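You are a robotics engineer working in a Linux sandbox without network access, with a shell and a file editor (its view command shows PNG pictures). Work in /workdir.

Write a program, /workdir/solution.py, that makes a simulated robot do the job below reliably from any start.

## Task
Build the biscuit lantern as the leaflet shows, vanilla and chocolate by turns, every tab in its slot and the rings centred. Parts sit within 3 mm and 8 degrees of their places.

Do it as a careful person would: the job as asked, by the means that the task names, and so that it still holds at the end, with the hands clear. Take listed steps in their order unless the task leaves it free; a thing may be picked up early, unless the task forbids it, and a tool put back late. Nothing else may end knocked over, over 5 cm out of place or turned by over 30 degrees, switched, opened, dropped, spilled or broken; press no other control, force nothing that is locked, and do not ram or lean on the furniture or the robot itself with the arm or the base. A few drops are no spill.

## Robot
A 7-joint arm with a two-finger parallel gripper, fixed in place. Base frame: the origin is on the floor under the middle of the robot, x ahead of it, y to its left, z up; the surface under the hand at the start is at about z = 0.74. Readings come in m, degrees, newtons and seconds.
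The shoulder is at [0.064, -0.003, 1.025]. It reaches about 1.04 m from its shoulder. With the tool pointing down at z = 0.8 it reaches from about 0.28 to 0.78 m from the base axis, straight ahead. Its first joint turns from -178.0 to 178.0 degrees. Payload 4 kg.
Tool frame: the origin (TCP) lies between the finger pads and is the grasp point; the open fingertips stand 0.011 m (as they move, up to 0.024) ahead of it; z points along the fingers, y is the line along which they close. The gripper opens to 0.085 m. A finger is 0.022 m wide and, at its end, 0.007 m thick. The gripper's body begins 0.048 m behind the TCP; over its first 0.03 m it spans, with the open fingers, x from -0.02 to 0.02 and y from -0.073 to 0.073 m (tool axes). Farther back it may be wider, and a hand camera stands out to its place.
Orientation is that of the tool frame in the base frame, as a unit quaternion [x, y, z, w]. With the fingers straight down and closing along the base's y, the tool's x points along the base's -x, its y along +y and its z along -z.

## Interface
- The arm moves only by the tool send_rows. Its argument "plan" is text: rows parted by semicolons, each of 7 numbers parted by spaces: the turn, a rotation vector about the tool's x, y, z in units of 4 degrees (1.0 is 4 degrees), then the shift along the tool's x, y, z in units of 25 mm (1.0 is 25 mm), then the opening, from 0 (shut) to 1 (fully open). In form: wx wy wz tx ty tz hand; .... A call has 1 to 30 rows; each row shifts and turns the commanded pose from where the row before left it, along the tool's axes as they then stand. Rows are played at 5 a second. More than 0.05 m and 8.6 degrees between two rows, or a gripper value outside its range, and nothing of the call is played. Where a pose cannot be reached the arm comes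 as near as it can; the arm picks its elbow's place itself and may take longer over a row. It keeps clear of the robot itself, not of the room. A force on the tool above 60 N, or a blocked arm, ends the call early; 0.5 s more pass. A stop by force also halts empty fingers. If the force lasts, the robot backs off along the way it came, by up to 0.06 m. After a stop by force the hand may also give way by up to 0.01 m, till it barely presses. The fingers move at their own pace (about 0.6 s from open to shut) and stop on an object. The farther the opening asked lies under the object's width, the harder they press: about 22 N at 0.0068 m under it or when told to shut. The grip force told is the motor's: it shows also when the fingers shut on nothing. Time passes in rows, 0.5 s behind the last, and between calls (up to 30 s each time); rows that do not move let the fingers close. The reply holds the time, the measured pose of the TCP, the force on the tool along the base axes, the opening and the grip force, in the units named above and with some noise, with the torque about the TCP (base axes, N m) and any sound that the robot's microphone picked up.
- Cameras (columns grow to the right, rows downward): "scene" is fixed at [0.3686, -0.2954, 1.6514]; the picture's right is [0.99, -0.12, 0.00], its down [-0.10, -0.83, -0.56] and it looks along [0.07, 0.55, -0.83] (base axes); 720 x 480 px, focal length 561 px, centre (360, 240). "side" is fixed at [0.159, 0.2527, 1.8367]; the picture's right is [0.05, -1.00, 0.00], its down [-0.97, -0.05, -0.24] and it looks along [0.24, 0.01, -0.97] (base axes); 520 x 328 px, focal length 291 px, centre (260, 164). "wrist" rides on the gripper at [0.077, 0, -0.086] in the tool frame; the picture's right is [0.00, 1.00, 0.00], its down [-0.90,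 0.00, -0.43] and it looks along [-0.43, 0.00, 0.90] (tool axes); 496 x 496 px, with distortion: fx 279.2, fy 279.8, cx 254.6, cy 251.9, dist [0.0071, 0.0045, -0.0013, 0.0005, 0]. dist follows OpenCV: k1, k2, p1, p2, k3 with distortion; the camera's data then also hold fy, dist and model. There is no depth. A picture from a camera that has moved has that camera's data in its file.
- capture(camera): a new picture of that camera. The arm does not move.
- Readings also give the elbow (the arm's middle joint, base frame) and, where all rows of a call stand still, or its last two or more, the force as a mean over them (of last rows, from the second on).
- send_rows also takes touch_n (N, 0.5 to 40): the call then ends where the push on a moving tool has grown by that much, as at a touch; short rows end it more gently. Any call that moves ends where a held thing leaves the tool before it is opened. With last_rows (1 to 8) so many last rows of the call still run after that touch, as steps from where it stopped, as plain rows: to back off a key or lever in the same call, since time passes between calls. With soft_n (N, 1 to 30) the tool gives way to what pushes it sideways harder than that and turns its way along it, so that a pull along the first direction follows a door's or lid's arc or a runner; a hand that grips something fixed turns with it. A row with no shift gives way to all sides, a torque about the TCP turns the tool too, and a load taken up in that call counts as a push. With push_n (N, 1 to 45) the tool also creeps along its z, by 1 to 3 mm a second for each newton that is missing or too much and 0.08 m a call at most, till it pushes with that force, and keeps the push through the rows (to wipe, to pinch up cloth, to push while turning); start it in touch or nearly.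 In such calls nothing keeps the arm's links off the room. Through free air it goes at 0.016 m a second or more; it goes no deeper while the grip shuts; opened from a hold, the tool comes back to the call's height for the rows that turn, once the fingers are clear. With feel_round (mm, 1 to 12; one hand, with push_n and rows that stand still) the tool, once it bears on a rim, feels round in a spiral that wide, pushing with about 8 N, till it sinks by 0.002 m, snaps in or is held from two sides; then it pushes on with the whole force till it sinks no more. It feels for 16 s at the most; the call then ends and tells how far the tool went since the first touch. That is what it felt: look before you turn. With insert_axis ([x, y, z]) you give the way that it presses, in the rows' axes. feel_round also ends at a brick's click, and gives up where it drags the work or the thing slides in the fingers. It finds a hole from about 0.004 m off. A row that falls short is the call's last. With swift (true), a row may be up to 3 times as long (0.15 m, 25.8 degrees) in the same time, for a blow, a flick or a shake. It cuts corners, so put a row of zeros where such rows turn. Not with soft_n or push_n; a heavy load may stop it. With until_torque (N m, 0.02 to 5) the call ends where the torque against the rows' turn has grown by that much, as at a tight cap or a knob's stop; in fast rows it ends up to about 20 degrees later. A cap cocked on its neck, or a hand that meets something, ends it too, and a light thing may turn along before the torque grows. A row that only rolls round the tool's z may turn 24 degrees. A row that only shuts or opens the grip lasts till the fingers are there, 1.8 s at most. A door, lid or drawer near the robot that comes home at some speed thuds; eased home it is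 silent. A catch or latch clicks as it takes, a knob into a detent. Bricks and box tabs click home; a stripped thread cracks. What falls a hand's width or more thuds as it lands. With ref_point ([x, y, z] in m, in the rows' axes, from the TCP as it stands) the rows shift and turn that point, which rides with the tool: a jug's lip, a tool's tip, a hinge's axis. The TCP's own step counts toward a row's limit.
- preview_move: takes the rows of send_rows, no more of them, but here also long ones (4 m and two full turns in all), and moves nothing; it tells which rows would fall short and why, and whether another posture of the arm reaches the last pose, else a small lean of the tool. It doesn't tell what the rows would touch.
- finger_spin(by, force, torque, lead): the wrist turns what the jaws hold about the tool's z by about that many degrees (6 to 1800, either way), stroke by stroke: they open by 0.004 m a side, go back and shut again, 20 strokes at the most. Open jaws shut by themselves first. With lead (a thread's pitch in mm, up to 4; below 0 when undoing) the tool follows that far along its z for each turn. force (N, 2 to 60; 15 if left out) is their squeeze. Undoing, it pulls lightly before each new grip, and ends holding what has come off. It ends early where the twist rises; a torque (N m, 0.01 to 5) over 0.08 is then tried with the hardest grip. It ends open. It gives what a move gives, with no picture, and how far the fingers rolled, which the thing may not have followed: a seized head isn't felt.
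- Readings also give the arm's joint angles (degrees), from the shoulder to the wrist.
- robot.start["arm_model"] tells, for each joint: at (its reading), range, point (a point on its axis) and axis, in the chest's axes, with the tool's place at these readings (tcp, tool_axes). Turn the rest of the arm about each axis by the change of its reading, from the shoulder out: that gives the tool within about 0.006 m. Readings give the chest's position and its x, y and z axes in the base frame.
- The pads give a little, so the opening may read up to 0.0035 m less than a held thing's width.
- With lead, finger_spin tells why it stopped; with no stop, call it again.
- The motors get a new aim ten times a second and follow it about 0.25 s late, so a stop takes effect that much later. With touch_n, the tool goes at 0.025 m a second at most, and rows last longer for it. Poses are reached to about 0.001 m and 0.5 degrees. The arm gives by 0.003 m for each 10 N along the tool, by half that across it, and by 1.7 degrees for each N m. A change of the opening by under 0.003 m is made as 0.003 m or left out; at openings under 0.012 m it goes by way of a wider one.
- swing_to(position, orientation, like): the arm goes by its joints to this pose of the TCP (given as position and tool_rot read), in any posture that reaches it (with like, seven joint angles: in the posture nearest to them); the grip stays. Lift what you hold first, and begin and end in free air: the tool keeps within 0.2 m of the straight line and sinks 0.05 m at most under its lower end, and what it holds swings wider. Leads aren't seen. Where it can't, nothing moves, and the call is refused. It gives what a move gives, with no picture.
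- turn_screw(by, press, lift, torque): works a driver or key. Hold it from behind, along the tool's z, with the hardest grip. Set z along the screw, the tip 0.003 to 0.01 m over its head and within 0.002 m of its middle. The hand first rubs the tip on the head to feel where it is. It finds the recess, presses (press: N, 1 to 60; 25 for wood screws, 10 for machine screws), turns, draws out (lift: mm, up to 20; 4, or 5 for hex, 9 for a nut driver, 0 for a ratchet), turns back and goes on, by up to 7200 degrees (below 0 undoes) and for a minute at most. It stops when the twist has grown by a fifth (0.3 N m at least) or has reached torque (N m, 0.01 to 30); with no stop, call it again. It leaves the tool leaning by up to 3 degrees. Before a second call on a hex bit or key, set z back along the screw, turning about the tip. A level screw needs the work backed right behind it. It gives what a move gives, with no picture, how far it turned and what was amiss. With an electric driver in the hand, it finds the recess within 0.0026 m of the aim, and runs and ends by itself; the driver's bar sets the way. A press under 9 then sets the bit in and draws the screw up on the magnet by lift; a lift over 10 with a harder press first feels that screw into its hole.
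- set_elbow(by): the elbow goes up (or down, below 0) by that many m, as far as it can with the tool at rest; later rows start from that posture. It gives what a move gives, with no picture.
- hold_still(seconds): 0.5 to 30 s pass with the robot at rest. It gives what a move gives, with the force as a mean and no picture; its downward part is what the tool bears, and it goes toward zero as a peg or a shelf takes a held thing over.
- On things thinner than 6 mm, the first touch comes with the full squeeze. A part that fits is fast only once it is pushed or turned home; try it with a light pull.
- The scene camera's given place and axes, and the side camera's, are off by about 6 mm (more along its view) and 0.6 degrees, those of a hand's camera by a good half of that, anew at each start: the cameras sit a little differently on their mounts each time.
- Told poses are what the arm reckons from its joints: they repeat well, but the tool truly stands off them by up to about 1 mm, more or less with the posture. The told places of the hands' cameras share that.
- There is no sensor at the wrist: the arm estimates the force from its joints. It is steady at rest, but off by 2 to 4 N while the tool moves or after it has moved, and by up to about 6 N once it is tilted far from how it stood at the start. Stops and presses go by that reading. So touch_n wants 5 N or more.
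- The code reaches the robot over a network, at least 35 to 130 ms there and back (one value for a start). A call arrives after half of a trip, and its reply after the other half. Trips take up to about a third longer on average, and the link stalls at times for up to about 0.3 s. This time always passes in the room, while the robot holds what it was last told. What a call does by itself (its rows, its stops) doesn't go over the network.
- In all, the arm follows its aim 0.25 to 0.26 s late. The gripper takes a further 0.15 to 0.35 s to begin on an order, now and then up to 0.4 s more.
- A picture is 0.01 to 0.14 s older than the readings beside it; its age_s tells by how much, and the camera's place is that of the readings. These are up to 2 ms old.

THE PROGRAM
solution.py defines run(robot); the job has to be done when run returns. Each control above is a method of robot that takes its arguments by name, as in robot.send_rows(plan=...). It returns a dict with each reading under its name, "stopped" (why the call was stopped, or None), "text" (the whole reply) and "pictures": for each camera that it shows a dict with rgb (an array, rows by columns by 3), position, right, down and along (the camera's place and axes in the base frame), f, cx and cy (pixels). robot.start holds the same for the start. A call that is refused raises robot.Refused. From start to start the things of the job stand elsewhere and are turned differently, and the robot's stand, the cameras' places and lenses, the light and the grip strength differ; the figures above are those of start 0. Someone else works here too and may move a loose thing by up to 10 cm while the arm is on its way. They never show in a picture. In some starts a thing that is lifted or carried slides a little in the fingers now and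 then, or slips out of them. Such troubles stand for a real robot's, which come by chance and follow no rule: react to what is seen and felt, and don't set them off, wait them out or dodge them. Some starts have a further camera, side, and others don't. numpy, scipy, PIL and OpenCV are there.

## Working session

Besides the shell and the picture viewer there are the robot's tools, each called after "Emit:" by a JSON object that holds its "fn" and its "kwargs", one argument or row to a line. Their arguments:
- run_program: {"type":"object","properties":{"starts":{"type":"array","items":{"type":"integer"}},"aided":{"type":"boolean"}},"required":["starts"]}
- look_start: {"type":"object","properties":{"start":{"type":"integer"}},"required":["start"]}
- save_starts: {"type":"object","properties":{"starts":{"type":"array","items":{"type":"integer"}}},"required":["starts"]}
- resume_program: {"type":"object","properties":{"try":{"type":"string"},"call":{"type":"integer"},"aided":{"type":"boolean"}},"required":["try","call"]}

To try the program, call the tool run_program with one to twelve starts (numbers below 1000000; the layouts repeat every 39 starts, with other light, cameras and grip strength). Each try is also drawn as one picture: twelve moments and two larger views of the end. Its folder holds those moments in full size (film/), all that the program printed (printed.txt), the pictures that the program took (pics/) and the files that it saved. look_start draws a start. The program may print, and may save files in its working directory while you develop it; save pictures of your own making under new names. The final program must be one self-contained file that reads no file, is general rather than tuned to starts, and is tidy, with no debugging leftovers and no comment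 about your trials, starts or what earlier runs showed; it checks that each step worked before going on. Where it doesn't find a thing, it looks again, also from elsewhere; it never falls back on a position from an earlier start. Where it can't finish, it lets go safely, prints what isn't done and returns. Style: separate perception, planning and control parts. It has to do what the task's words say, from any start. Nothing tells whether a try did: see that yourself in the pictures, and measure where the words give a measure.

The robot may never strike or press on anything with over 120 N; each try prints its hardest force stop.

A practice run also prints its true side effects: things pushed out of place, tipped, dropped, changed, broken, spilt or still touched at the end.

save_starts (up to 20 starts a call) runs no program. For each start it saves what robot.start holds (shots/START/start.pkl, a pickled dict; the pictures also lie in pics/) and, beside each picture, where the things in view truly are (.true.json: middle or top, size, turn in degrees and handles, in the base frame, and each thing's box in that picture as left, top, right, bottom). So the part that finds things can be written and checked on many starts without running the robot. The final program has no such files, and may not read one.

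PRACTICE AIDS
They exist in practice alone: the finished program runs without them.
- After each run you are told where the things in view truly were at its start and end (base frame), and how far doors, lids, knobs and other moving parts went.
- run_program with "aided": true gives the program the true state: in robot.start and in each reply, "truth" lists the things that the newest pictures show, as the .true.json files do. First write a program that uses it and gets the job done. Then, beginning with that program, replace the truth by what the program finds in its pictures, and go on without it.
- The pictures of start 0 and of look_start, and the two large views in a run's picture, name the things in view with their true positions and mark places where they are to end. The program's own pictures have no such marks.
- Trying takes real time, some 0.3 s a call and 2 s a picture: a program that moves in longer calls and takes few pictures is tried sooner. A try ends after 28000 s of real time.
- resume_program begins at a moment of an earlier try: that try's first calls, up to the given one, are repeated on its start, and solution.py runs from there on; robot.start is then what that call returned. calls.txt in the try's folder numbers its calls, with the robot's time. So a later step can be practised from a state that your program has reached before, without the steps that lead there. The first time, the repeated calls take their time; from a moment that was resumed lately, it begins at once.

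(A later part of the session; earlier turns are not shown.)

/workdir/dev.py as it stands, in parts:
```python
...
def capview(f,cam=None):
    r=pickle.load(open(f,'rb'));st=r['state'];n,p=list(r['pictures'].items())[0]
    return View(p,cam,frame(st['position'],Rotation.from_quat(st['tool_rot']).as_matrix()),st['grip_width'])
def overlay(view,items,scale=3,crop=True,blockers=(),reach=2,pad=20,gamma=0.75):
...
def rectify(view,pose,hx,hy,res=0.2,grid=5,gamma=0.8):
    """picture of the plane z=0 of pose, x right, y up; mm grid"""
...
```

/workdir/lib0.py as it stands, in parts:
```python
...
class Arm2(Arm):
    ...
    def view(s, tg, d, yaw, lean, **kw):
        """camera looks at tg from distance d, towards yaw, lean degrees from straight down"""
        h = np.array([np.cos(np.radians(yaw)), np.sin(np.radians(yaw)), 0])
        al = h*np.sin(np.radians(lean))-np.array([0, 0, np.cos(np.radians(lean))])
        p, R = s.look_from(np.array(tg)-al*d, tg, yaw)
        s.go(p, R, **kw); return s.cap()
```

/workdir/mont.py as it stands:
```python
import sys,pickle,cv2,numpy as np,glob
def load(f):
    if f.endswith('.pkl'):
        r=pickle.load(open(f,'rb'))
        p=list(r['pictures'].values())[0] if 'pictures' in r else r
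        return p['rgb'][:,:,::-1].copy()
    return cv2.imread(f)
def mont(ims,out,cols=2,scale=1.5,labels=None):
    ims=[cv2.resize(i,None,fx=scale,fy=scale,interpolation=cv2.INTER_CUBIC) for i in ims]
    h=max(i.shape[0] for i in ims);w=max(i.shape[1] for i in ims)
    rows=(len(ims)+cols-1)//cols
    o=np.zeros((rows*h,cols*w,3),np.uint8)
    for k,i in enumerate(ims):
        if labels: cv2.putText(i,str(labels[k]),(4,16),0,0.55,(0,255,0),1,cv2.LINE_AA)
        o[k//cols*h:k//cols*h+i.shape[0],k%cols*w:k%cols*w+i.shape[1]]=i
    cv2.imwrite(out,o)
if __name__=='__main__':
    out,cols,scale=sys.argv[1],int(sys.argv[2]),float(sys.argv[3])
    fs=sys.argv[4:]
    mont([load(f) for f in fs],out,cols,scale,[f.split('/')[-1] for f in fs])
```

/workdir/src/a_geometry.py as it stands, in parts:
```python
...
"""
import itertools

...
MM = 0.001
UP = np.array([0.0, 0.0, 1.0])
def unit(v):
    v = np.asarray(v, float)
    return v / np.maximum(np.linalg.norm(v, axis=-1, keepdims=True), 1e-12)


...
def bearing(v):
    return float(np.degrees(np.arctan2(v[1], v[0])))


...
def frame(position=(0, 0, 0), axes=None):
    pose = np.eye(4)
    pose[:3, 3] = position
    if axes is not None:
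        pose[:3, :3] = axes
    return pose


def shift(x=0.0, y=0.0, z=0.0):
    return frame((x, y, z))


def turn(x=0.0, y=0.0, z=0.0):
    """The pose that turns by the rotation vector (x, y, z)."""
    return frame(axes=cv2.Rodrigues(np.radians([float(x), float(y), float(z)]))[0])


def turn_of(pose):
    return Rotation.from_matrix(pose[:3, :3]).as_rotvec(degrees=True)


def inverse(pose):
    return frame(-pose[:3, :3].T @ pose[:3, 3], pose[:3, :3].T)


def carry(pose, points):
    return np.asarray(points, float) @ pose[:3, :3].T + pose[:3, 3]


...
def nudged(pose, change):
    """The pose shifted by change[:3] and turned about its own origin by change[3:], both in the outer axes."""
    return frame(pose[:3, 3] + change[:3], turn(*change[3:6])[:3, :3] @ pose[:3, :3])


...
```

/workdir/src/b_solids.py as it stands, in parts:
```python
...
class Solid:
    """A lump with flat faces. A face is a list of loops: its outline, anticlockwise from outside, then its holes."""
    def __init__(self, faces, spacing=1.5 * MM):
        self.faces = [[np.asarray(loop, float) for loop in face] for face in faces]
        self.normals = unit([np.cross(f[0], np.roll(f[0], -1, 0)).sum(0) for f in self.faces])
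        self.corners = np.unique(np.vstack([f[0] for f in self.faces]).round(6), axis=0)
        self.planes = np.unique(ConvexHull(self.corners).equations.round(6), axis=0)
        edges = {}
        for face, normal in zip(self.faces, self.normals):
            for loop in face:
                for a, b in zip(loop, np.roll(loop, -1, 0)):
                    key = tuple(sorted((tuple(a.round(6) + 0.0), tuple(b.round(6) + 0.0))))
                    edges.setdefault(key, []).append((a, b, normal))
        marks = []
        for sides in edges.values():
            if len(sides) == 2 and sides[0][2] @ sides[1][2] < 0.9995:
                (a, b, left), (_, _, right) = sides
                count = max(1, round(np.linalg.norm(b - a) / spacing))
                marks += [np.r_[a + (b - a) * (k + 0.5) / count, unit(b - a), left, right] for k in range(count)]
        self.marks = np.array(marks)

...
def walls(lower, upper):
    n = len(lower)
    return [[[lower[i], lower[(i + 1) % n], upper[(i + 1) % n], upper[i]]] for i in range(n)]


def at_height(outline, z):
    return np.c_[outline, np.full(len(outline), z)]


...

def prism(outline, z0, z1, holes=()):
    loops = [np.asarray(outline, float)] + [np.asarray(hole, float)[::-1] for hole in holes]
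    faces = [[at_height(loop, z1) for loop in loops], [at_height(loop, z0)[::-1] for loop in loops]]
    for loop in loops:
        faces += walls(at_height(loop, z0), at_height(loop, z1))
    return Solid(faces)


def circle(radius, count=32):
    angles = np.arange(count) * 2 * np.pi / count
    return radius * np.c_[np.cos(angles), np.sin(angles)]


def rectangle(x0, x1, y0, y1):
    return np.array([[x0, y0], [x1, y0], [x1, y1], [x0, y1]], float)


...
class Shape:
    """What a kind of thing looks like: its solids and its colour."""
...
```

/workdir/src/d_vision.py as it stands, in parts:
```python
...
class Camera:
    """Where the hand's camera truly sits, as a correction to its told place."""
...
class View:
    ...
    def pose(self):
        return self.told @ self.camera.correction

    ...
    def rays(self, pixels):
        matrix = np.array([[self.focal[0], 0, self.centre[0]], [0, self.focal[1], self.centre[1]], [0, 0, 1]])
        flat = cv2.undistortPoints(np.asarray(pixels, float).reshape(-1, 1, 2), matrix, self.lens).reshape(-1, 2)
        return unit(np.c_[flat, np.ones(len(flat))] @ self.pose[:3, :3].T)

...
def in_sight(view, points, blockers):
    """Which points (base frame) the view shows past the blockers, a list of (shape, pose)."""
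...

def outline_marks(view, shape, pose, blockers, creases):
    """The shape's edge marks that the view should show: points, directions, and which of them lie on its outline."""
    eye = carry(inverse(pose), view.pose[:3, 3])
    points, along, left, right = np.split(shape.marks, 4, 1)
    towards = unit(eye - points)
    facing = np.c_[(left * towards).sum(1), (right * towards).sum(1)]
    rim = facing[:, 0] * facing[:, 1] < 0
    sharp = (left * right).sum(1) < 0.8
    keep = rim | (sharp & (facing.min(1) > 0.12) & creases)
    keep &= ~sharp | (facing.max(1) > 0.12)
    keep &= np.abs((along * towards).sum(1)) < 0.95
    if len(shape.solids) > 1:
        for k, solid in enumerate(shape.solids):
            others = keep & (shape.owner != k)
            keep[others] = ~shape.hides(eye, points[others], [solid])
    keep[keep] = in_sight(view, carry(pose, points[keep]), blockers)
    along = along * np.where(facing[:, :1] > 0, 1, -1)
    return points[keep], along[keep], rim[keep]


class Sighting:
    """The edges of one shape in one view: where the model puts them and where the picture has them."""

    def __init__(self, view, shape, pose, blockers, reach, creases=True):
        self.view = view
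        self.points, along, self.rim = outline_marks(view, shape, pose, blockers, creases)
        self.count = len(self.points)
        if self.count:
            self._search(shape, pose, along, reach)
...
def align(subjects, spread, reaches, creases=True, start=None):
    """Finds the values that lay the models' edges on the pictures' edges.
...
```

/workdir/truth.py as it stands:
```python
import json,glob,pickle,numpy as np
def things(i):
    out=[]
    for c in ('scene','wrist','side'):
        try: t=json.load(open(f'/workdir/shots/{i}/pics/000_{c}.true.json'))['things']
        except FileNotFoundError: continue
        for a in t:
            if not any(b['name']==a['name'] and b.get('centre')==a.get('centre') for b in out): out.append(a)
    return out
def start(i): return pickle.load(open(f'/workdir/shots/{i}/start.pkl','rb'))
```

View /workdir/v/a.png

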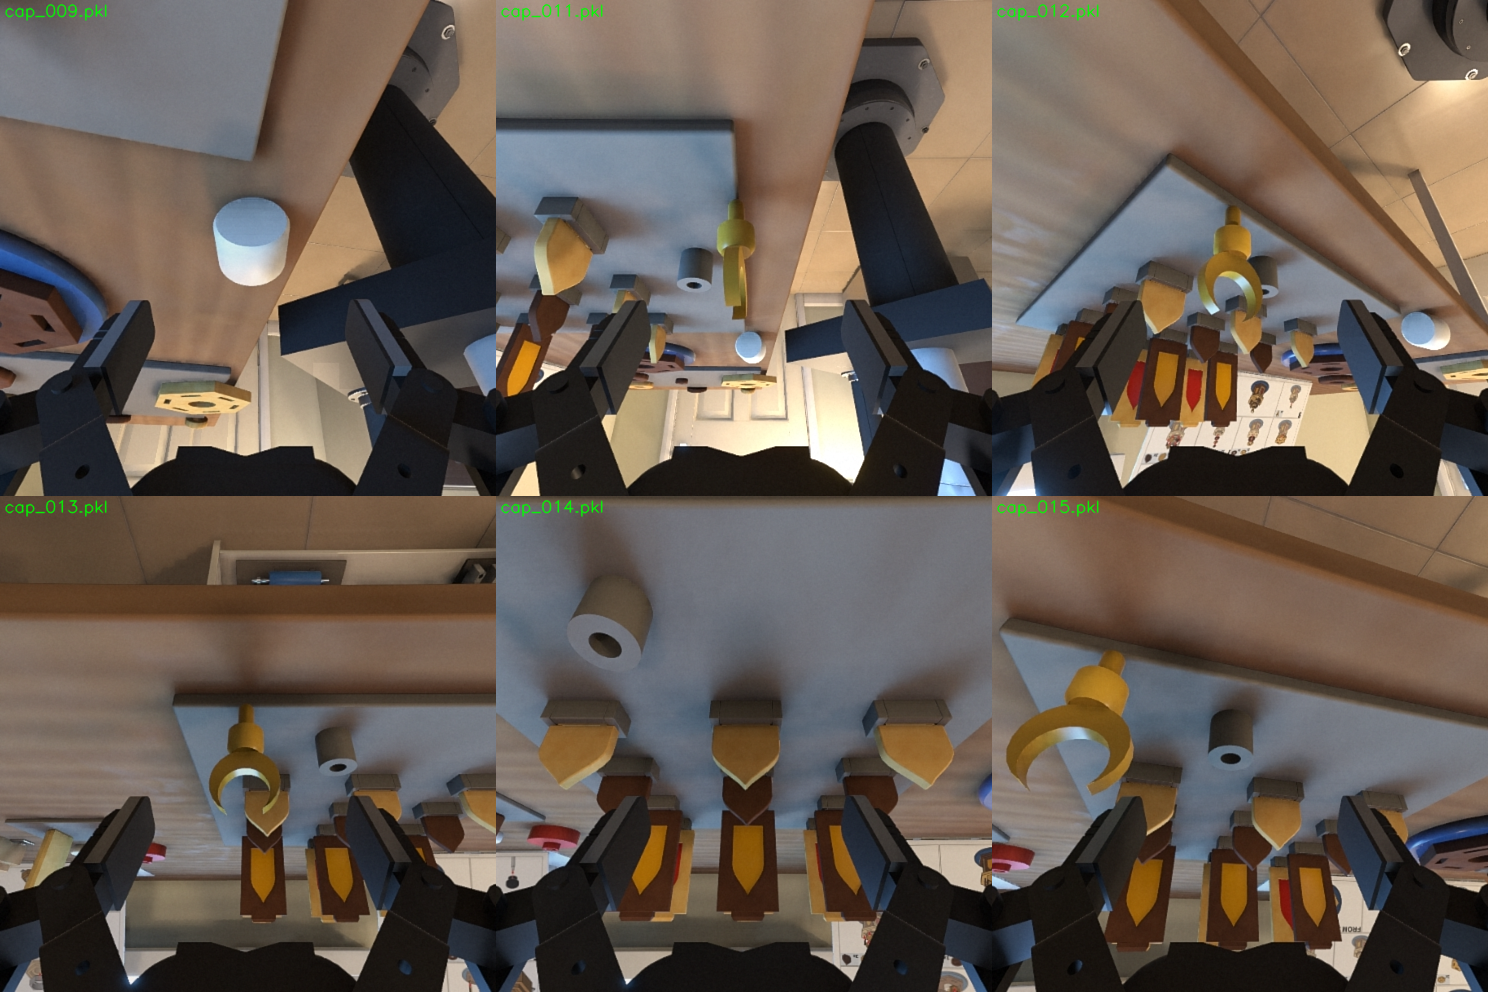

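```bash
cd /workdir; python3 - <<'EOF'
import re
s=open('src/b_solids.py').read()
old=s[s.index('def prism('):s.index('def circle(')]
new='''def prism(outline, z0, z1, holes=()):
    """An upright prism. Of its holes only the upper rims count as edges."""
    outline = np.asarray(outline, float)
    holes = [np.asarray(hole, float)[::-1] for hole in holes]
    faces = [[at_height(loop, z1) for loop in [outline] + holes], [at_height(outline, z0)[::-1]]]
    faces += walls(at_height(outline, z0), at_height(outline, z1))
    for hole in holes:
        faces += walls(at_height(hole, z1 - 0.1 * MM), at_height(hole, z1))
    return Solid(faces)


'''
s=s.replace(old,new)
s=s.replace("count = max(1, round(np.linalg.norm(b - a) / spacing))","count = int(np.linalg.norm(b - a) / spacing + 0.8)")
open('src/b_solids.py','w').write(s)
EOF
cat >> dev.py <<'EOF'
def hexshape(a=62,r=48.25,L=27.2,W=8.3,hole=19.55,h=12,col='chocolate'):
    slots=[carry(turn(z=60*k),at_height(rectangle(r-W/2,r+W/2,-L/2,L/2),0))[:,:2]*MM for k in range(6)]
    out=carry(turn(z=30),at_height(circle(a/np.cos(np.pi/6),6),0))[:,:2]*MM
    return Shape([prism(out,-h*MM,0,slots+[circle(hole*MM)])],col)
def calib(run,ids,B0,h=12):
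    cam=Camera();V=[capview('runs/%s/cap_%03d.pkl'%(run,i),cam) for i in ids];S=hexshape(h=h)
    def subj(x):
        cam.correction=nudged(np.eye(4),x[:6]);B=nudged(B0,x[6:12])
        return [(v,S,B,[]) for v in V]
    f=align(subj,[.005,.005,.015,.5,.5,.5,.01,.01,.005,.2,.2,5],[20,14,10,6,4,3,2,2])
    k=np.array([1e3]*3+[1]*3+[1e3]*3+[1]*3)
    print(f.values*k,np.sqrt(np.diag(f.covariance))*k,round(f.support,3),f.count)
    subj(f.values);return cam,nudged(B0,f.values[6:12]),V
EOF
cat > t_m.py <<'EOF'
from dev import *
for h in (9,10,11,12,13):
    cam,B,V=calib('008_start0',range(1,8),frame((0.40,0.33,0.764))@turn(z=45),h)
cam,B,V=calib('008_start0',range(1,8),frame((0.40,0.33,0.764))@turn(z=45))
print(B[:3,3],bearing(B[:3,0]))
pickle.dump((cam.correction,B),open('cal0.pkl','wb'))
W={i:capview('runs/008_start0/cap_%03d.pkl'%i,cam) for i in range(8,23)}
def tri(obs):
    A=np.zeros((3,3));b=np.zeros(3)
    for i,uv in obs:
        d=W[i].rays(np.array([uv],float))[0];e=W[i].pose[:3,3];M=np.eye(3)-np.outer(d,d);A+=M;b+=M@e
    return np.linalg.solve(A,b)
print(tri([(11,(736-496,203)),(12,(1233-992,209)),(13,(246,708-496))]))
print(tri([(12,(1254-992,318)),(13,(268,817-496)),(15,(1089-992,795-496))]),tri([(12,(1209-992,316)),(13,(226,816-496)),(15,(1030-992,786-496))]))
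EOF
python3 t_m.py
```

```text
[ 2.048 -0.889 -2.582 -0.045  0.007  0.129  2.883  1.932  0.185 -0.014  0.025  0.042] [0.142 0.117 0.083 0.034 0.041 0.14  0.025 0.027 0.073 0.058 0.06  0.147] 0.923 4195
[ 2.059 -0.873 -2.541 -0.038  0.003  0.152  2.876  1.935  0.151 -0.021  0.01   0.019] [0.142 0.114 0.083 0.033 0.041 0.141 0.025 0.027 0.073 0.058 0.059 0.148] 0.945 4199
[ 2.052 -0.845 -2.557 -0.03   0.006  0.132  2.873  1.929  0.156 -0.005  0.006  0.041] [0.142 0.114 0.079 0.033 0.041 0.138 0.025 0.026 0.07  0.057 0.059 0.145] 0.946 4202
[ 2.021 -0.808 -2.701 -0.023  0.016  0.13   2.895  1.915  0.26   0.028  0.036  0.033] [0.144 0.115 0.08  0.033 0.042 0.139 0.025 0.027 0.071 0.057 0.059 0.147] 0.944 4200
[ 2.026 -0.775 -2.662 -0.012  0.014  0.137  2.883  1.917  0.226  0.028  0.018  0.029] [0.144 0.118 0.083 0.034 0.042 0.14  0.026 0.027 0.073 0.058 0.06  0.147] 0.935 4203
[ 2.021 -0.808 -2.701 -0.023  0.016  0.13   2.895  1.915  0.26   0.028  0.036  0.033] [0.144 0.115 0.08  0.033 0.042 0.139 0.025 0.027 0.071 0.057 0.059 0.147] 0.944 4200
[0.403 0.332 0.764] 45.033323965923586
[ 0.555 -0.066  0.751]
[ 0.544 -0.064  0.812] [ 0.562 -0.071  0.811]
```

```bash
cd /workdir; cat > t_m2.py <<'EOF'
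from dev import *
cam=Camera();cam.correction,B=pickle.load(open('cal0.pkl','rb'))
W={i:capview('runs/008_start0/cap_%03d.pkl'%i,cam) for i in range(8,23)}
c=np.array([0.5535,-0.0672,0.785])
F=frame(c)@turn(z=-21)@turn(x=90)
ims=[rectify(W[i],F,30,45,0.16) for i in (12,13,15)]
ims.append(rectify(W[11],frame(c)@turn(z=45)@turn(x=90),30,45,0.16))
mont(ims,'v/a.png',4,1)
L=frame((0.548,0.067,0.775))@turn(z=-45)@shift(y=-.0035)@turn(x=90)
ims=[rectify(W[14],L,30,35,0.14),rectify(W[14],frame((0.53,-0.008,0.775))@turn(z=-45)@turn(x=90),30,35,0.14)]
ims.append(rectify(W[14],frame((0.64,0.159,0.80))@turn(z=-45)@shift(y=-.0035)@turn(x=90),35,55,0.22))
mont(ims,'v/b.png',3,1)
mont([load('runs/008_start0/cap_%03d.pkl'%i) for i in (17,19,20,22,8,10)],'v/c.png',3,0.9)
EOF
python3 t_m2.py
```

```text
(no output)
```

View /workdir/v/a.png

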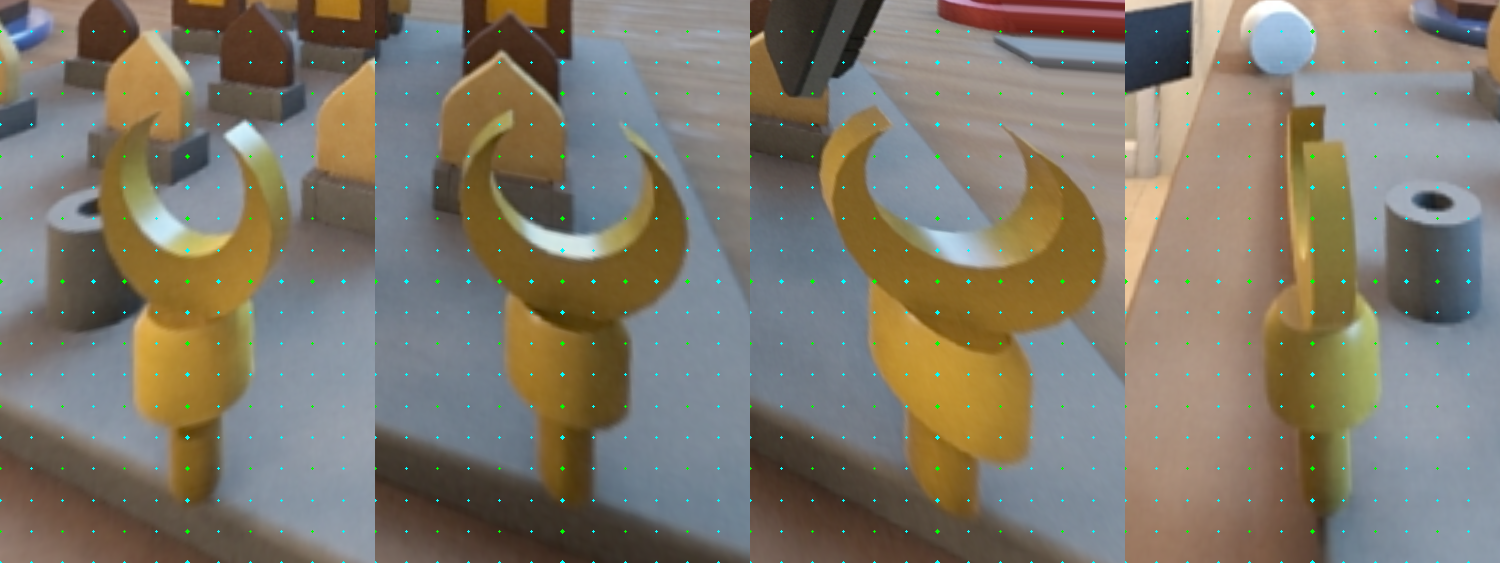

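View /workdir/v/b.png

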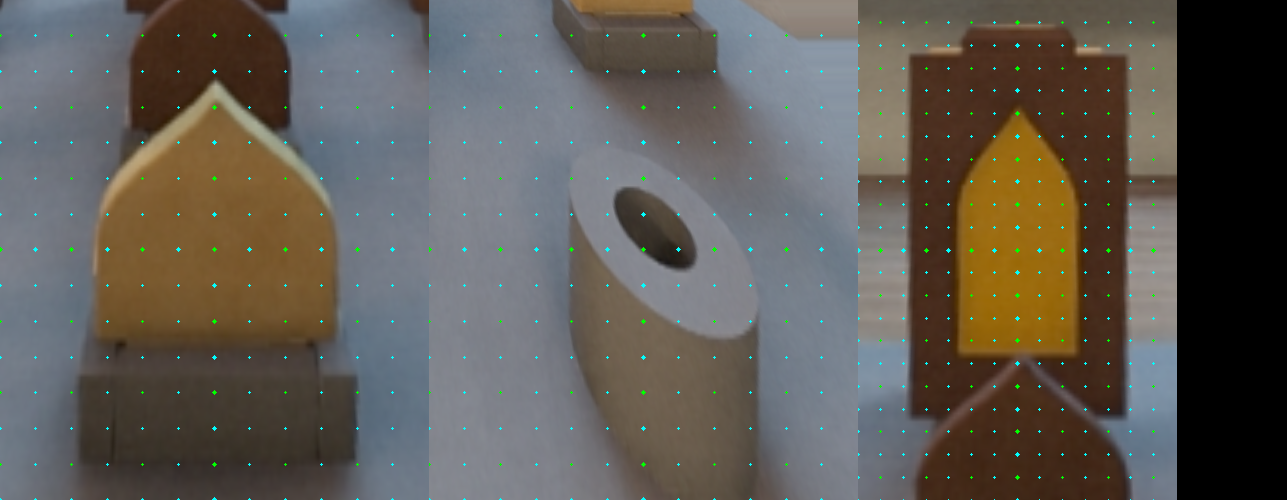

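View /workdir/v/c.png

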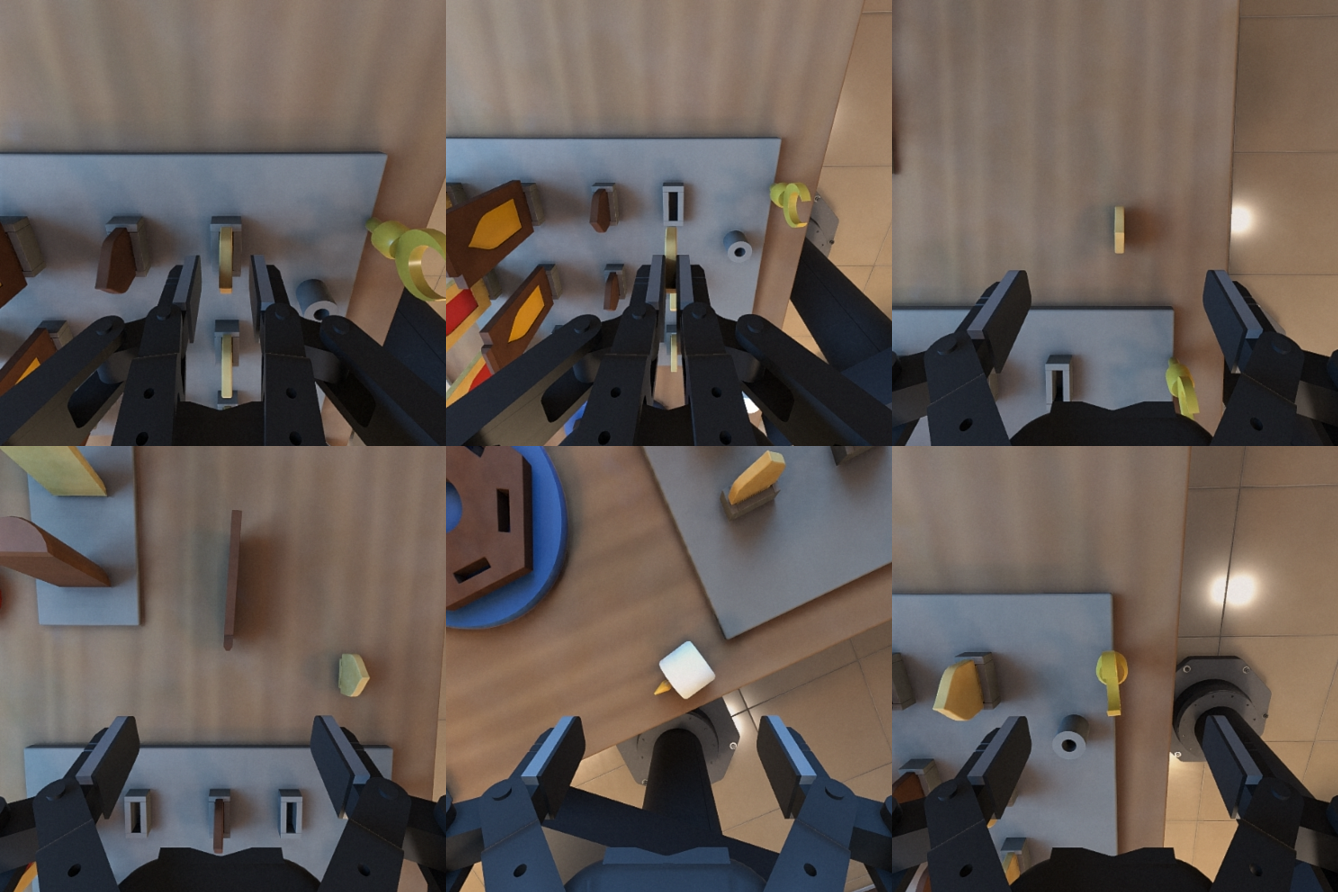

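```bash
cd /workdir; cat > src/b_solids.py <<'EOF'
# ======================================================================================================================
# Shapes
# ======================================================================================================================

class Solid:
    """A lump with flat faces. A face is a list of loops: its outline, anticlockwise from outside, then its holes."""

    def __init__(self, faces):
        self.faces = [[np.asarray(loop, float) for loop in face] for face in faces]
        self.corners = np.unique(np.vstack([face[0] for face in self.faces]).round(7), axis=0)
        self.planes = np.unique(ConvexHull(self.corners).equations.round(5), axis=0)

    def moved(self, pose):
        return Solid([[carry(pose, loop) for loop in face] for face in self.faces])

    def gap(self, points):
        """How far points lie outside the solid's hull, at least."""
        return (points @ self.planes[:, :3].T + self.planes[:, 3]).max(-1)

    def hides(self, eye, points):
        """Whether the solid's hull stands between the eye and each point."""
        normals, offsets = self.planes[:, :3], self.planes[:, 3]
        slope = (points - eye) @ normals.T
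        cut = -(normals @ eye + offsets) / np.where(np.abs(slope) < 1e-12, 1e-12, slope)
        enter = np.where(slope < 0, cut, 0).max(1)
        leave = np.where(slope >= 0, cut, 1).min(1)
        return enter < np.minimum(leave, 0.995)

    def marks(self, spacing):
        """Points along the edges, each with the edge's direction and the normals of the faces left and right of it."""
        edges = {}
        for face in self.faces:
            normal = unit(np.cross(face[0], np.roll(face[0], -1, 0)).sum(0))
            for loop in face:
                for a, b in zip(loop, np.roll(loop, -1, 0)):
                    key = tuple(sorted((tuple(a.round(6) + 0.0), tuple(b.round(6) + 0.0))))
                    edges.setdefault(key, []).append((a, b, normal))
        marks = []
        for sides in edges.values():
            if len(sides) == 2 and sides[0][2] @ sides[1][2] < 0.9995:
                (a, b, left), (_, _, right) = sides
                count = int(np.linalg.norm(b - a) / spacing + 0.8)
                marks += [np.r_[a + (b - a) * (k + 0.5) / count, unit(b - a), left, right] for k in range(count)]
        return np.array(marks)

    def skin(self, spacing):
        """Points spread over the faces."""
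        points = [self.corners]
        for face in self.faces:
            origin = face[0][0]
            normal = unit(np.cross(face[0], np.roll(face[0], -1, 0)).sum(0))
            first = unit(face[0][1] - origin)
            axes = np.array([first, np.cross(normal, first)])
            loops = [((loop - origin) @ axes.T / MM).astype(np.float32) for loop in face]
            low, high = loops[0].min(0), loops[0].max(0)
            counts = np.ceil((high - low) * MM / spacing).astype(int)
            for cell in np.ndindex(*counts):
                spot = low + (high - low) * (np.array(cell) + 0.5) / counts
                inside = [cv2.pointPolygonTest(loop, spot.tolist(), False) > 0 for loop in loops]
                if inside[0] and not any(inside[1:]):
                    points.append([origin + spot * MM @ axes])
        return np.vstack(points)


def walls(lower, upper):
    n = len(lower)
    return [[[lower[i], lower[(i + 1) % n], upper[(i + 1) % n], upper[i]]] for i in range(n)]


def at_height(outline, z):
    return np.c_[outline, np.full(len(outline), z)]


def circle(radius, count=32, start=0.0):
    angles = np.radians(start) + np.arange(count) * 2 * np.pi / count
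    return np.c_[radius * np.cos(angles), radius * np.sin(angles)]


def rectangle(x0, x1, y0, y1):
    return np.array([[x0, y0], [x1, y0], [x1, y1], [x0, y1]], float)


def mirrored(half):
    """A symmetric outline from its right half, given from the foot up."""
    half = np.asarray(half, float)
    return np.vstack([half, (half[half[:, 0] > 0] * [-1, 1])[::-1]])


def loft(levels):
    """A solid through (anticlockwise outline, height) pairs in mm, from the foot up."""
    loops = [at_height(outline, z) * MM for outline, z in levels]
    faces = [[loops[0][::-1]], [loops[-1]]]
    for lower, upper in zip(loops, loops[1:]):
        faces += walls(lower, upper)
    return Solid(faces)


def prism(outline, z0, z1, holes=()):
    """An upright prism, in mm. Of its holes only the upper rims count as edges."""
    lower, upper = at_height(outline, z0) * MM, at_height(outline, z1) * MM
    rims = [at_height(hole[::-1], z1) * MM for hole in holes]
    faces = [[upper] + rims, [lower[::-1]]] + walls(lower, upper)
    for rim in rims:
        faces += walls(rim - 0.1 * MM * UP, rim)
    return Solid(faces)


def box(x0, x1, y0, y1, z0, z1):
    return prism(rectangle(x0, x1, y0, y1), z0, z1)


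def lathe(profile, count=24):
    """A round solid from (radius, height) pairs in mm."""
    return loft([(circle(radius, count), z) for radius, z in profile])


def slab(outline, thickness):
    """An upright plate, in mm: the outline lies in x and z, the thickness along y."""
    return prism(outline, -thickness / 2, thickness / 2).moved(turn(x=90))


class Shape:
    """A few solids that make one thing, and its colour."""

    def __init__(self, solids, colour=None, spacing=1.5 * MM):
        self.solids = solids
        self.colour = colour
        self.spacing = spacing
        self.corners = np.vstack([solid.corners for solid in solids])
        self.middle = (self.corners.min(0) + self.corners.max(0)) / 2
        self.radius = np.linalg.norm(self.corners - self.middle, axis=1).max()

    @functools.cached_property
    def marks(self):
        """For each solid, the marks of those edges that no other solid covers."""
        found = []
        for solid in self.solids:
            marks = solid.marks(self.spacing)
            for other in self.solids:
                marks = marks[(other is solid) | (other.gap(marks[:, :3]) > 0.05 * MM)]
            found.append(marks)
        return found

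    @functools.cached_property
    def skin(self):
        return np.vstack([solid.skin(3 * self.spacing) for solid in self.solids] + [m[::2, :3] for m in self.marks])

    def gap(self, points):
        return np.min([solid.gap(points) for solid in self.solids], 0)

    def hides(self, eye, points, but=None):
        hidden = np.zeros(len(points), bool)
        for solid in self.solids:
            if solid is not but:
                hidden |= solid.hides(eye, points)
        return hidden


EOF
sed -i 's/^import itertools/import functools\nimport itertools/' src/a_geometry.py
python3 - <<'EOF'
s=open('/workdir/src/d_vision.py').read()
old=s[s.index('def outline_marks('):s.index('class Sighting')]
new='''def outline_marks(view, shape, pose, blockers, creases):
    """The shape's edge marks that the view should show: points, directions, and which of them lie on its outline."""
    eye = carry(inverse(pose), view.pose[:3, 3])
    found = []
    for solid, marks in zip(shape.solids, shape.marks):
        points, along, left, right = np.split(marks, 4, 1)
        towards = unit(eye - points)
        facing = np.c_[(left * towards).sum(1), (right * towards).sum(1)]
        rim = facing[:, 0] * facing[:, 1] < 0
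        sharp = (left * right).sum(1) < 0.6
        keep = rim | (sharp & (facing.min(1) > 0.12) & creases)
        keep &= ~sharp | (facing.max(1) > 0.12)
        keep &= np.abs((along * towards).sum(1)) < 0.95
        keep[keep] = ~shape.hides(eye, points[keep], but=solid)
        found.append(np.c_[points, along * np.where(facing[:, :1] > 0, 1, -1), rim][keep])
    found = np.vstack(found)
    found = found[in_sight(view, carry(pose, found[:, :3]), blockers)]
    return found[:, :3], found[:, 3:6], found[:, 6] > 0


'''
open('/workdir/src/d_vision.py','w').write(s.replace(old,new))
EOF
cat > t_shapes.py <<'EOF'
from dev import *
def crescent(R=16,r=12.6,c=44.5,d=5.5):
    h=(R*R-r*r+d*d)/(2*d)
    a=np.linspace(-np.pi/2,np.arcsin(h/R),14);b=np.linspace(np.arcsin((h-d)/r),-np.pi/2,12)[1:]
    return mirrored(np.vstack([np.c_[R*np.cos(a),c+R*np.sin(a)],np.c_[r*np.cos(b),c+d+r*np.sin(b)]]).round(4))
def finial(p):
    pin,pl,br,bt,R,r,c,d,t=p
    return Shape([lathe([(pin-.8,-pl),(pin,-pl+1),(pin,0)],12),lathe([(br-.5,0),(br,1),(br,bt-1.5),(br-1,bt)]),slab(crescent(R,r,c,d),t)],None,1*MM)
cam=Camera();cam.correction,B=pickle.load(open('cal0.pkl','rb'))
W={i:capview('runs/008_start0/cap_%03d.pkl'%i,cam) for i in range(8,23)}
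def cost(S,P,views):
    tot=0;n=0
    for v in views:
        s=Sighting(v,S,P,[],2.5);tot+=(np.minimum(s.offset**2,2)*s.weight+2*(1-s.weight)).sum();n+=s.count
    return tot/n
def tune(make,p,P,views,steps,sp=[.003]*3+[2,2,10]):
    p=np.array(p,float)
    def ev(p,P,re=[3,2]):
        S=make(p);f=align(lambda x:[(v,S,nudged(P,x),[]) for v in views],sp,re);P=nudged(P,f.values);return cost(S,P,views),P
    c,P=ev(p,P,[10,6,4,3,2])
    for st in steps:
        for k in range(len(p)):
            for sg in (1,-1):
                while True:
                    q=p.copy();q[k]+=sg*st;c2,P2=ev(q,P)
                    if c2<c-1e-3:c,p,P=c2,q,P2
                    else:break
        print(st,p,round(c,3),P[:3,3]*1e3,turn_of(P))
    return p,P
if __name__=='__main__':
    views=[W[i] for i in (10,11,12,13,15)]
    p,P=tune(finial,[4,14,9.2,16,16,12.6,30.5,5.5,6],frame((0.5535,-0.0672,0.764))@turn(z=-42),views,[.5,.5,.25,.25])
    mont([overlay(v,[(finial(p),P)],3.5,pad=10) for v in views],'v/a.png',5,1)
EOF
time python3 t_shapes.py
```

```text
0.5 [ 4.  15.5  8.7 15.  16.5 12.1 30.   5.5  6. ] 0.73 [554.703 -66.797 767.03 ] [  0.766  -0.402 -41.288]
0.5 [ 4.  15.5  8.7 15.  16.  11.6 29.5  5.5  6.5] 0.481 [554.69  -66.846 767.233] [  1.424  -0.262 -39.832]
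0.25 [ 4.25 15.5   8.7  15.   16.   11.6  29.5   5.5   6.5 ] 0.48 [554.642 -66.873 767.248] [  1.352  -0.202 -39.82 ]
0.25 [ 4.25 15.5   8.7  15.   16.   11.6  29.5   5.5   6.5 ] 0.48 [554.642 -66.873 767.248] [  1.352  -0.202 -39.82 ]
real	0m8.370s
user	0m8.046s
sys	0m0.182s
```

View /workdir/v/a.png

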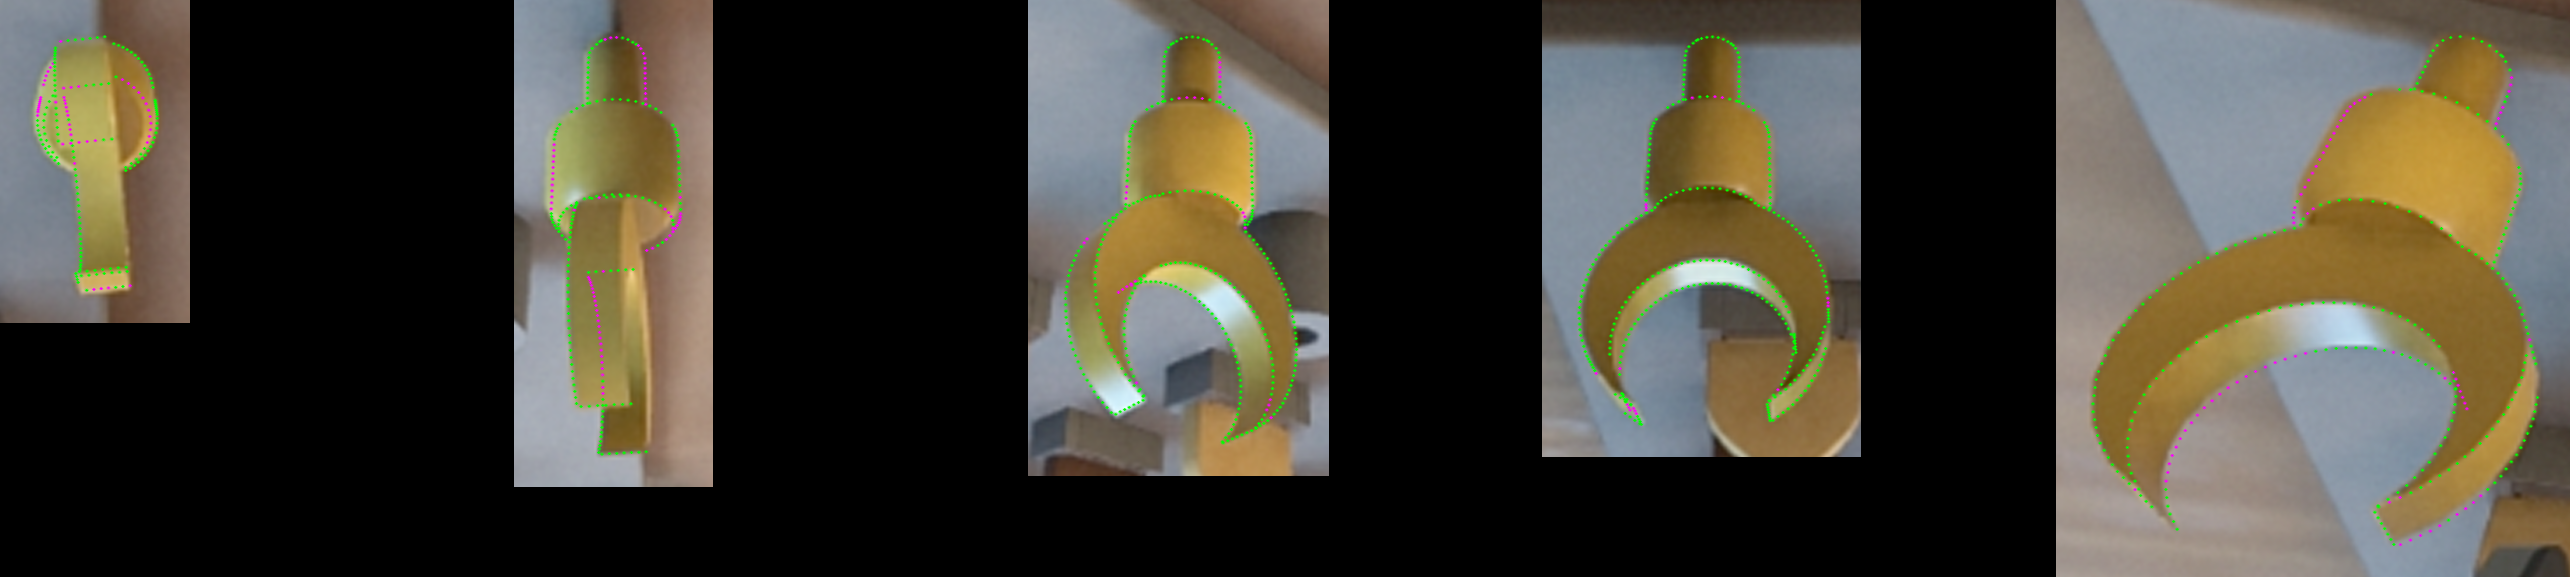

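```bash
cd /workdir; cat > t_sh2.py <<'EOF'
from t_shapes import *
c8=Camera();c8.correction,B8=pickle.load(open('cal8.pkl','rb'))
c8,B8,_=calib('005_start8',range(1,12),frame((0.44,0.298,0.764))@turn(z=45),10.5)
pickle.dump((c8.correction,B8),open('cal8.pkl','wb'))
E={i:capview('runs/005_start8/cap_%03d.pkl'%i,c8) for i in range(12,30)}
ims=[]
def candle(p):
    r,h,b,fr,fh=p
    return Shape([lathe([(r-b,0),(r,b),(r,h-b),(r-b,h)]),lathe([(fr*.8,h),(fr,h+3),(fr*.6,h+fh*.65),(.5,h+fh)],10)])
views=[E[24],E[25],E[26]]
p,P=tune(candle,[18.5,33,1.5,3.5,15],frame((0.4485,0.053,0.75)),views,[1,.5,.25],[.006,.006,.0003,.1,.1,.1])
ims+=[overlay(v,[(candle(p),P)],2.5,pad=10) for v in views[:2]]
def leaf(p):
    w,h1,x2,h2,x3,h3,H,t=p
    return Shape([slab(mirrored([(w,0),(w,h1),(x2,h2),(x3,h3),(0,H)]),t)],None,1*MM)
views=[W[14],W[13],W[15],W[12]]
p,P=tune(leaf,[17,14,15.5,19,9,26,34,7],frame((0.548,0.067,0.762))@turn(z=-45),[W[14],W[16],W[19]][:1]+[W[10]],[.5,.25],[.002,.002,.0002,.1,.1,1])
ims+=[overlay(v,[(leaf(p),P)],2.5,pad=10) for v in [W[14]]]
def ring(p,col=None):
    R,a,h,t=p
    return Shape([prism(circle(R-a*(np.arange(32)%2)),-t,0,[circle(h)])],col,1*MM)
for i,c,p0 in ((14,(0.334,0.5215),(41,1.3,16,11)),(18,(0.273,0.618),(35.5,1.2,14,11)),(20,(0.112,0.5715),(28.8,1,11.5,11)),(22,(0.034,0.5085),(22,.8,8.5,11)),(16,(0.2275,0.527),(14.8,.5,4.8,11))):
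    views=[E[i],E[i+1]]
    S=ring(p0);best=[]
    for yaw in np.arange(0,22.5,4.5):
        P0=frame((*c,0.761))@turn(z=yaw)
        f=align(lambda x:[(v,S,nudged(P0,x),[]) for v in views],[.003,.003,.001,1,1,5],[8,4,3,2]);P=nudged(P0,f.values);best.append((cost(S,P,views),P))
    P=min(best,key=lambda t:t[0])[1]
    p,P=tune(ring,p0,P,views,[.25],[.002,.002,.001,1,1,3])
    if i in (14,22,16): ims.append(overlay(views[1],[(ring(p),P)],2.5,pad=10))
mont(ims,'v/a.png',3,1)
EOF
time python3 t_sh2.py; python3 -c "
from truth import *
for t in things(8):
    if 'ring' in t['name'] or 'candle' in t['name'] or 'roof' in t['name']: print(t['name'],t['centre'],t['yaw'])"
```

```text
battery candle [0.451, 0.054, 0.774] -53.0
roof biscuit [0.176, 0.344, 0.757] -54.0
largest ring biscuit [0.333, 0.521, 0.755] -44.0
large ring biscuit [0.271, 0.617, 0.755] 124.0Traceback (most recent call last):
  File "/workdir/t_sh2.py", line 3, in <module>
    c8,B8,_=calib('005_start8',range(1,12),frame((0.44,0.298,0.764))@turn(z=45),10.5)
            ~~~~~^^^^^^^^^^^^^^^^^^^^^^^^^^^^^^^^^^^^^^^^^^^^^^^^^^^^^^^^^^^^^^^^^^^^
  File "/workdir/dev.py", line 48, in calib
    f=align(subj,[.005,.005,.015,.5,.5,.5,.01,.01,.005,.2,.2,5],[20,14,10,6,4,3,2,2])
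  File "/workdir/src/d_vision.py", line 165, in align
    sightings = [Sighting(*subject, reach, creases and reach < 5) for subject in subjects(values)]
                 ~~~~~~~~^^^^^^^^^^^^^^^^^^^^^^^^^^^^^^^^^^^^^^^^
  File "/workdir/src/d_vision.py", line 108, in __init__
    self.points, along, self.rim = outline_marks(view, shape, pose, blockers, creases)
                                   ~~~~~~~~~~~~~^^^^^^^^^^^^^^^^^^^^^^^^^^^^^^^^^^^^^^
  File "/workdir/src/d_vision.py", line 87, in outline_marks
    for solid, marks in zip(shape.solids, shape.marks):
                                          ^^^^^^^^^^^
    val = self.func(instance)
  File "/workdir/src/b_solids.py", line 140, in marks
    marks = marks[(other is solid) | (other.gap(marks[:, :3]) > 0.05 * MM)]
                                                ~~~~~^^^^^^^
IndexError: too many indices for array: array is 1-dimensional, but 2 were indexed

real	0m0.575s
user	0m0.549s
sys	0m0.166s
```

View /workdir/v/a.png

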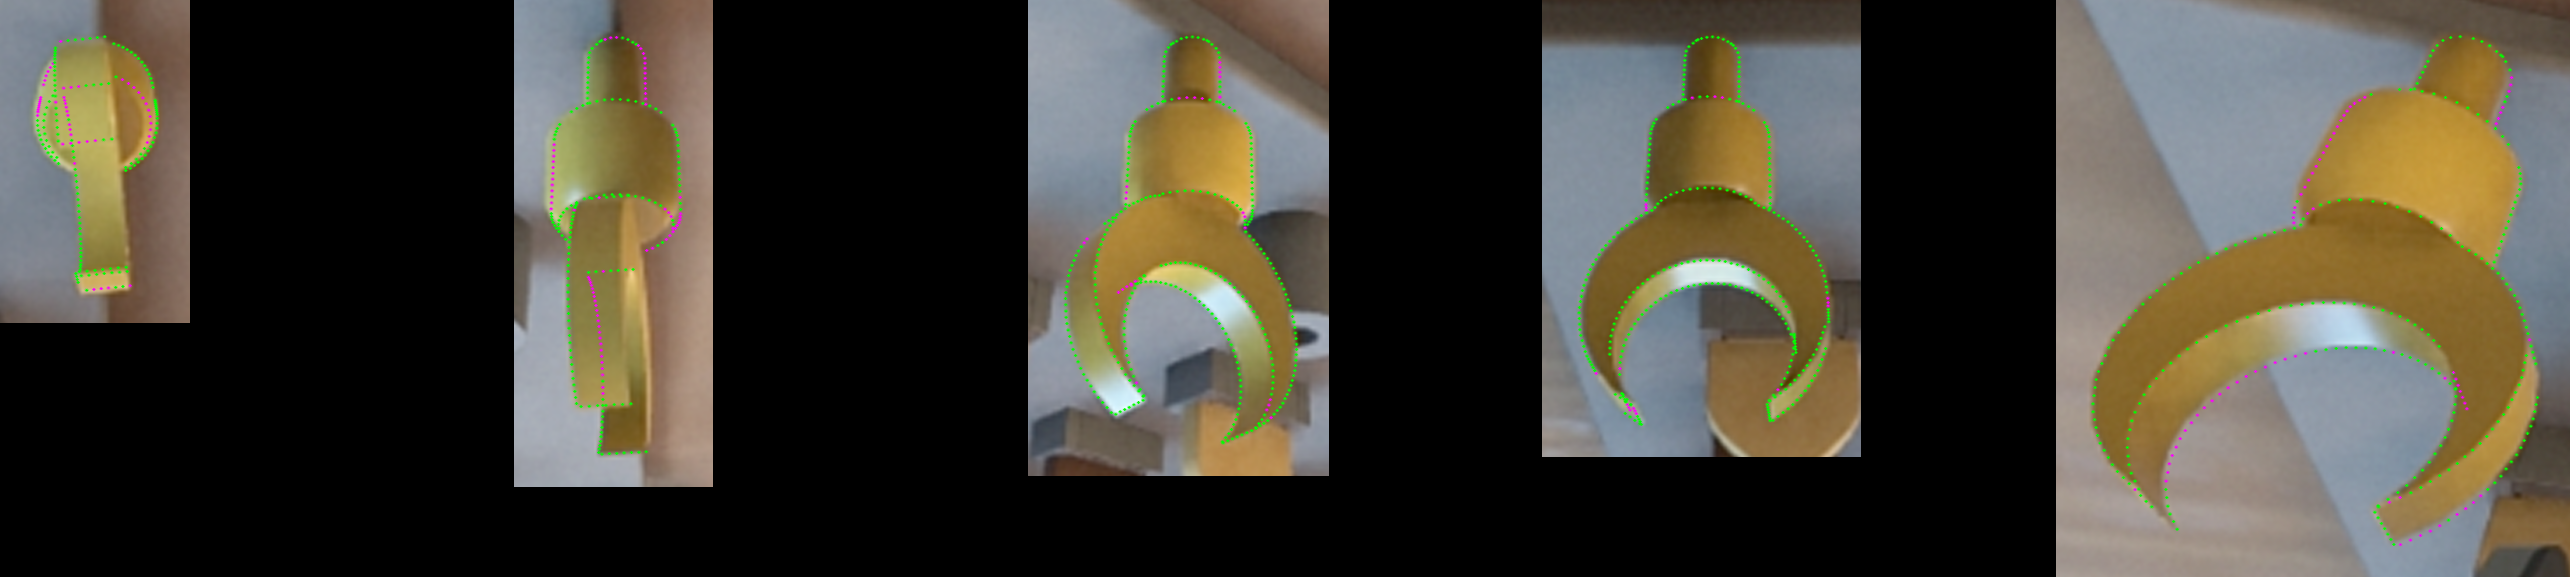

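```bash
cd /workdir; python3 - <<'EOF'
s=open('dev.py').read()
s=s.replace("[:,:2]*MM for k in range(6)]","[:,:2] for k in range(6)]").replace("6),0))[:,:2]*MM","6),0))[:,:2]").replace("prism(out,-h*MM,0,slots+[circle(hole*MM)])","prism(out,-h,0,slots+[circle(hole)])")
open('dev.py','w').write(s)
EOF
time python3 t_sh2.py
```

```text
[ 0.599 -1.004 -8.562 -0.339  0.381  0.071 -1.293 -0.603  0.028  0.055 -0.004  0.057] [0.157 0.108 0.079 0.03  0.046 0.132 0.027 0.026 0.068 0.048 0.05  0.14 ] 0.917 6396
1 [18.5 31.   1.5  4.5 18. ] 0.296 [451.32   54.054 750.284] [-0.01   0.034  0.008]
0.5 [18.5 30.5  1.5  4.  18. ] 0.252 [451.346  54.049 750.675] [0.003 0.013 0.016]
0.25 [18.5  30.5   1.75  4.25 18.  ] 0.24 [451.362  53.983 750.749] [0.009 0.    0.02 ]
0.5 [17.  13.5 16.  19.   8.  26.5 33.5  7. ] 0.874 [548.878  67.342 761.577] [  0.029   0.02  -43.8  ]
0.25 [17.   13.75 16.   19.    8.   26.5  33.5   7.  ] 0.869 [548.91   67.377 761.556] [  0.024   0.025 -43.738]
0.25 [41.    1.3  17.5  10.75] 0.282 [333.144 521.614 760.817] [-0.797 -1.318 12.491]
0.25 [35.75  1.2  14.5  11.  ] 0.469 [272.688 617.947 760.228] [-0.668  0.868  0.177]
0.25 [28.8   1.   12.25 11.  ] 0.236 [111.78  571.06  761.142] [-0.114 -2.343  3.538]
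0.25 [22.    0.8   8.75 11.  ] 0.435 [ 33.823 507.986 760.254] [ 0.384  1.464 -3.895]
0.25 [14.8  0.5  5.8 10.5] 0.225 [226.562 526.332 760.597] [-1.78  -4.036 12.606]
real	0m7.313s
user	0m7.107s
sys	0m0.284s
```

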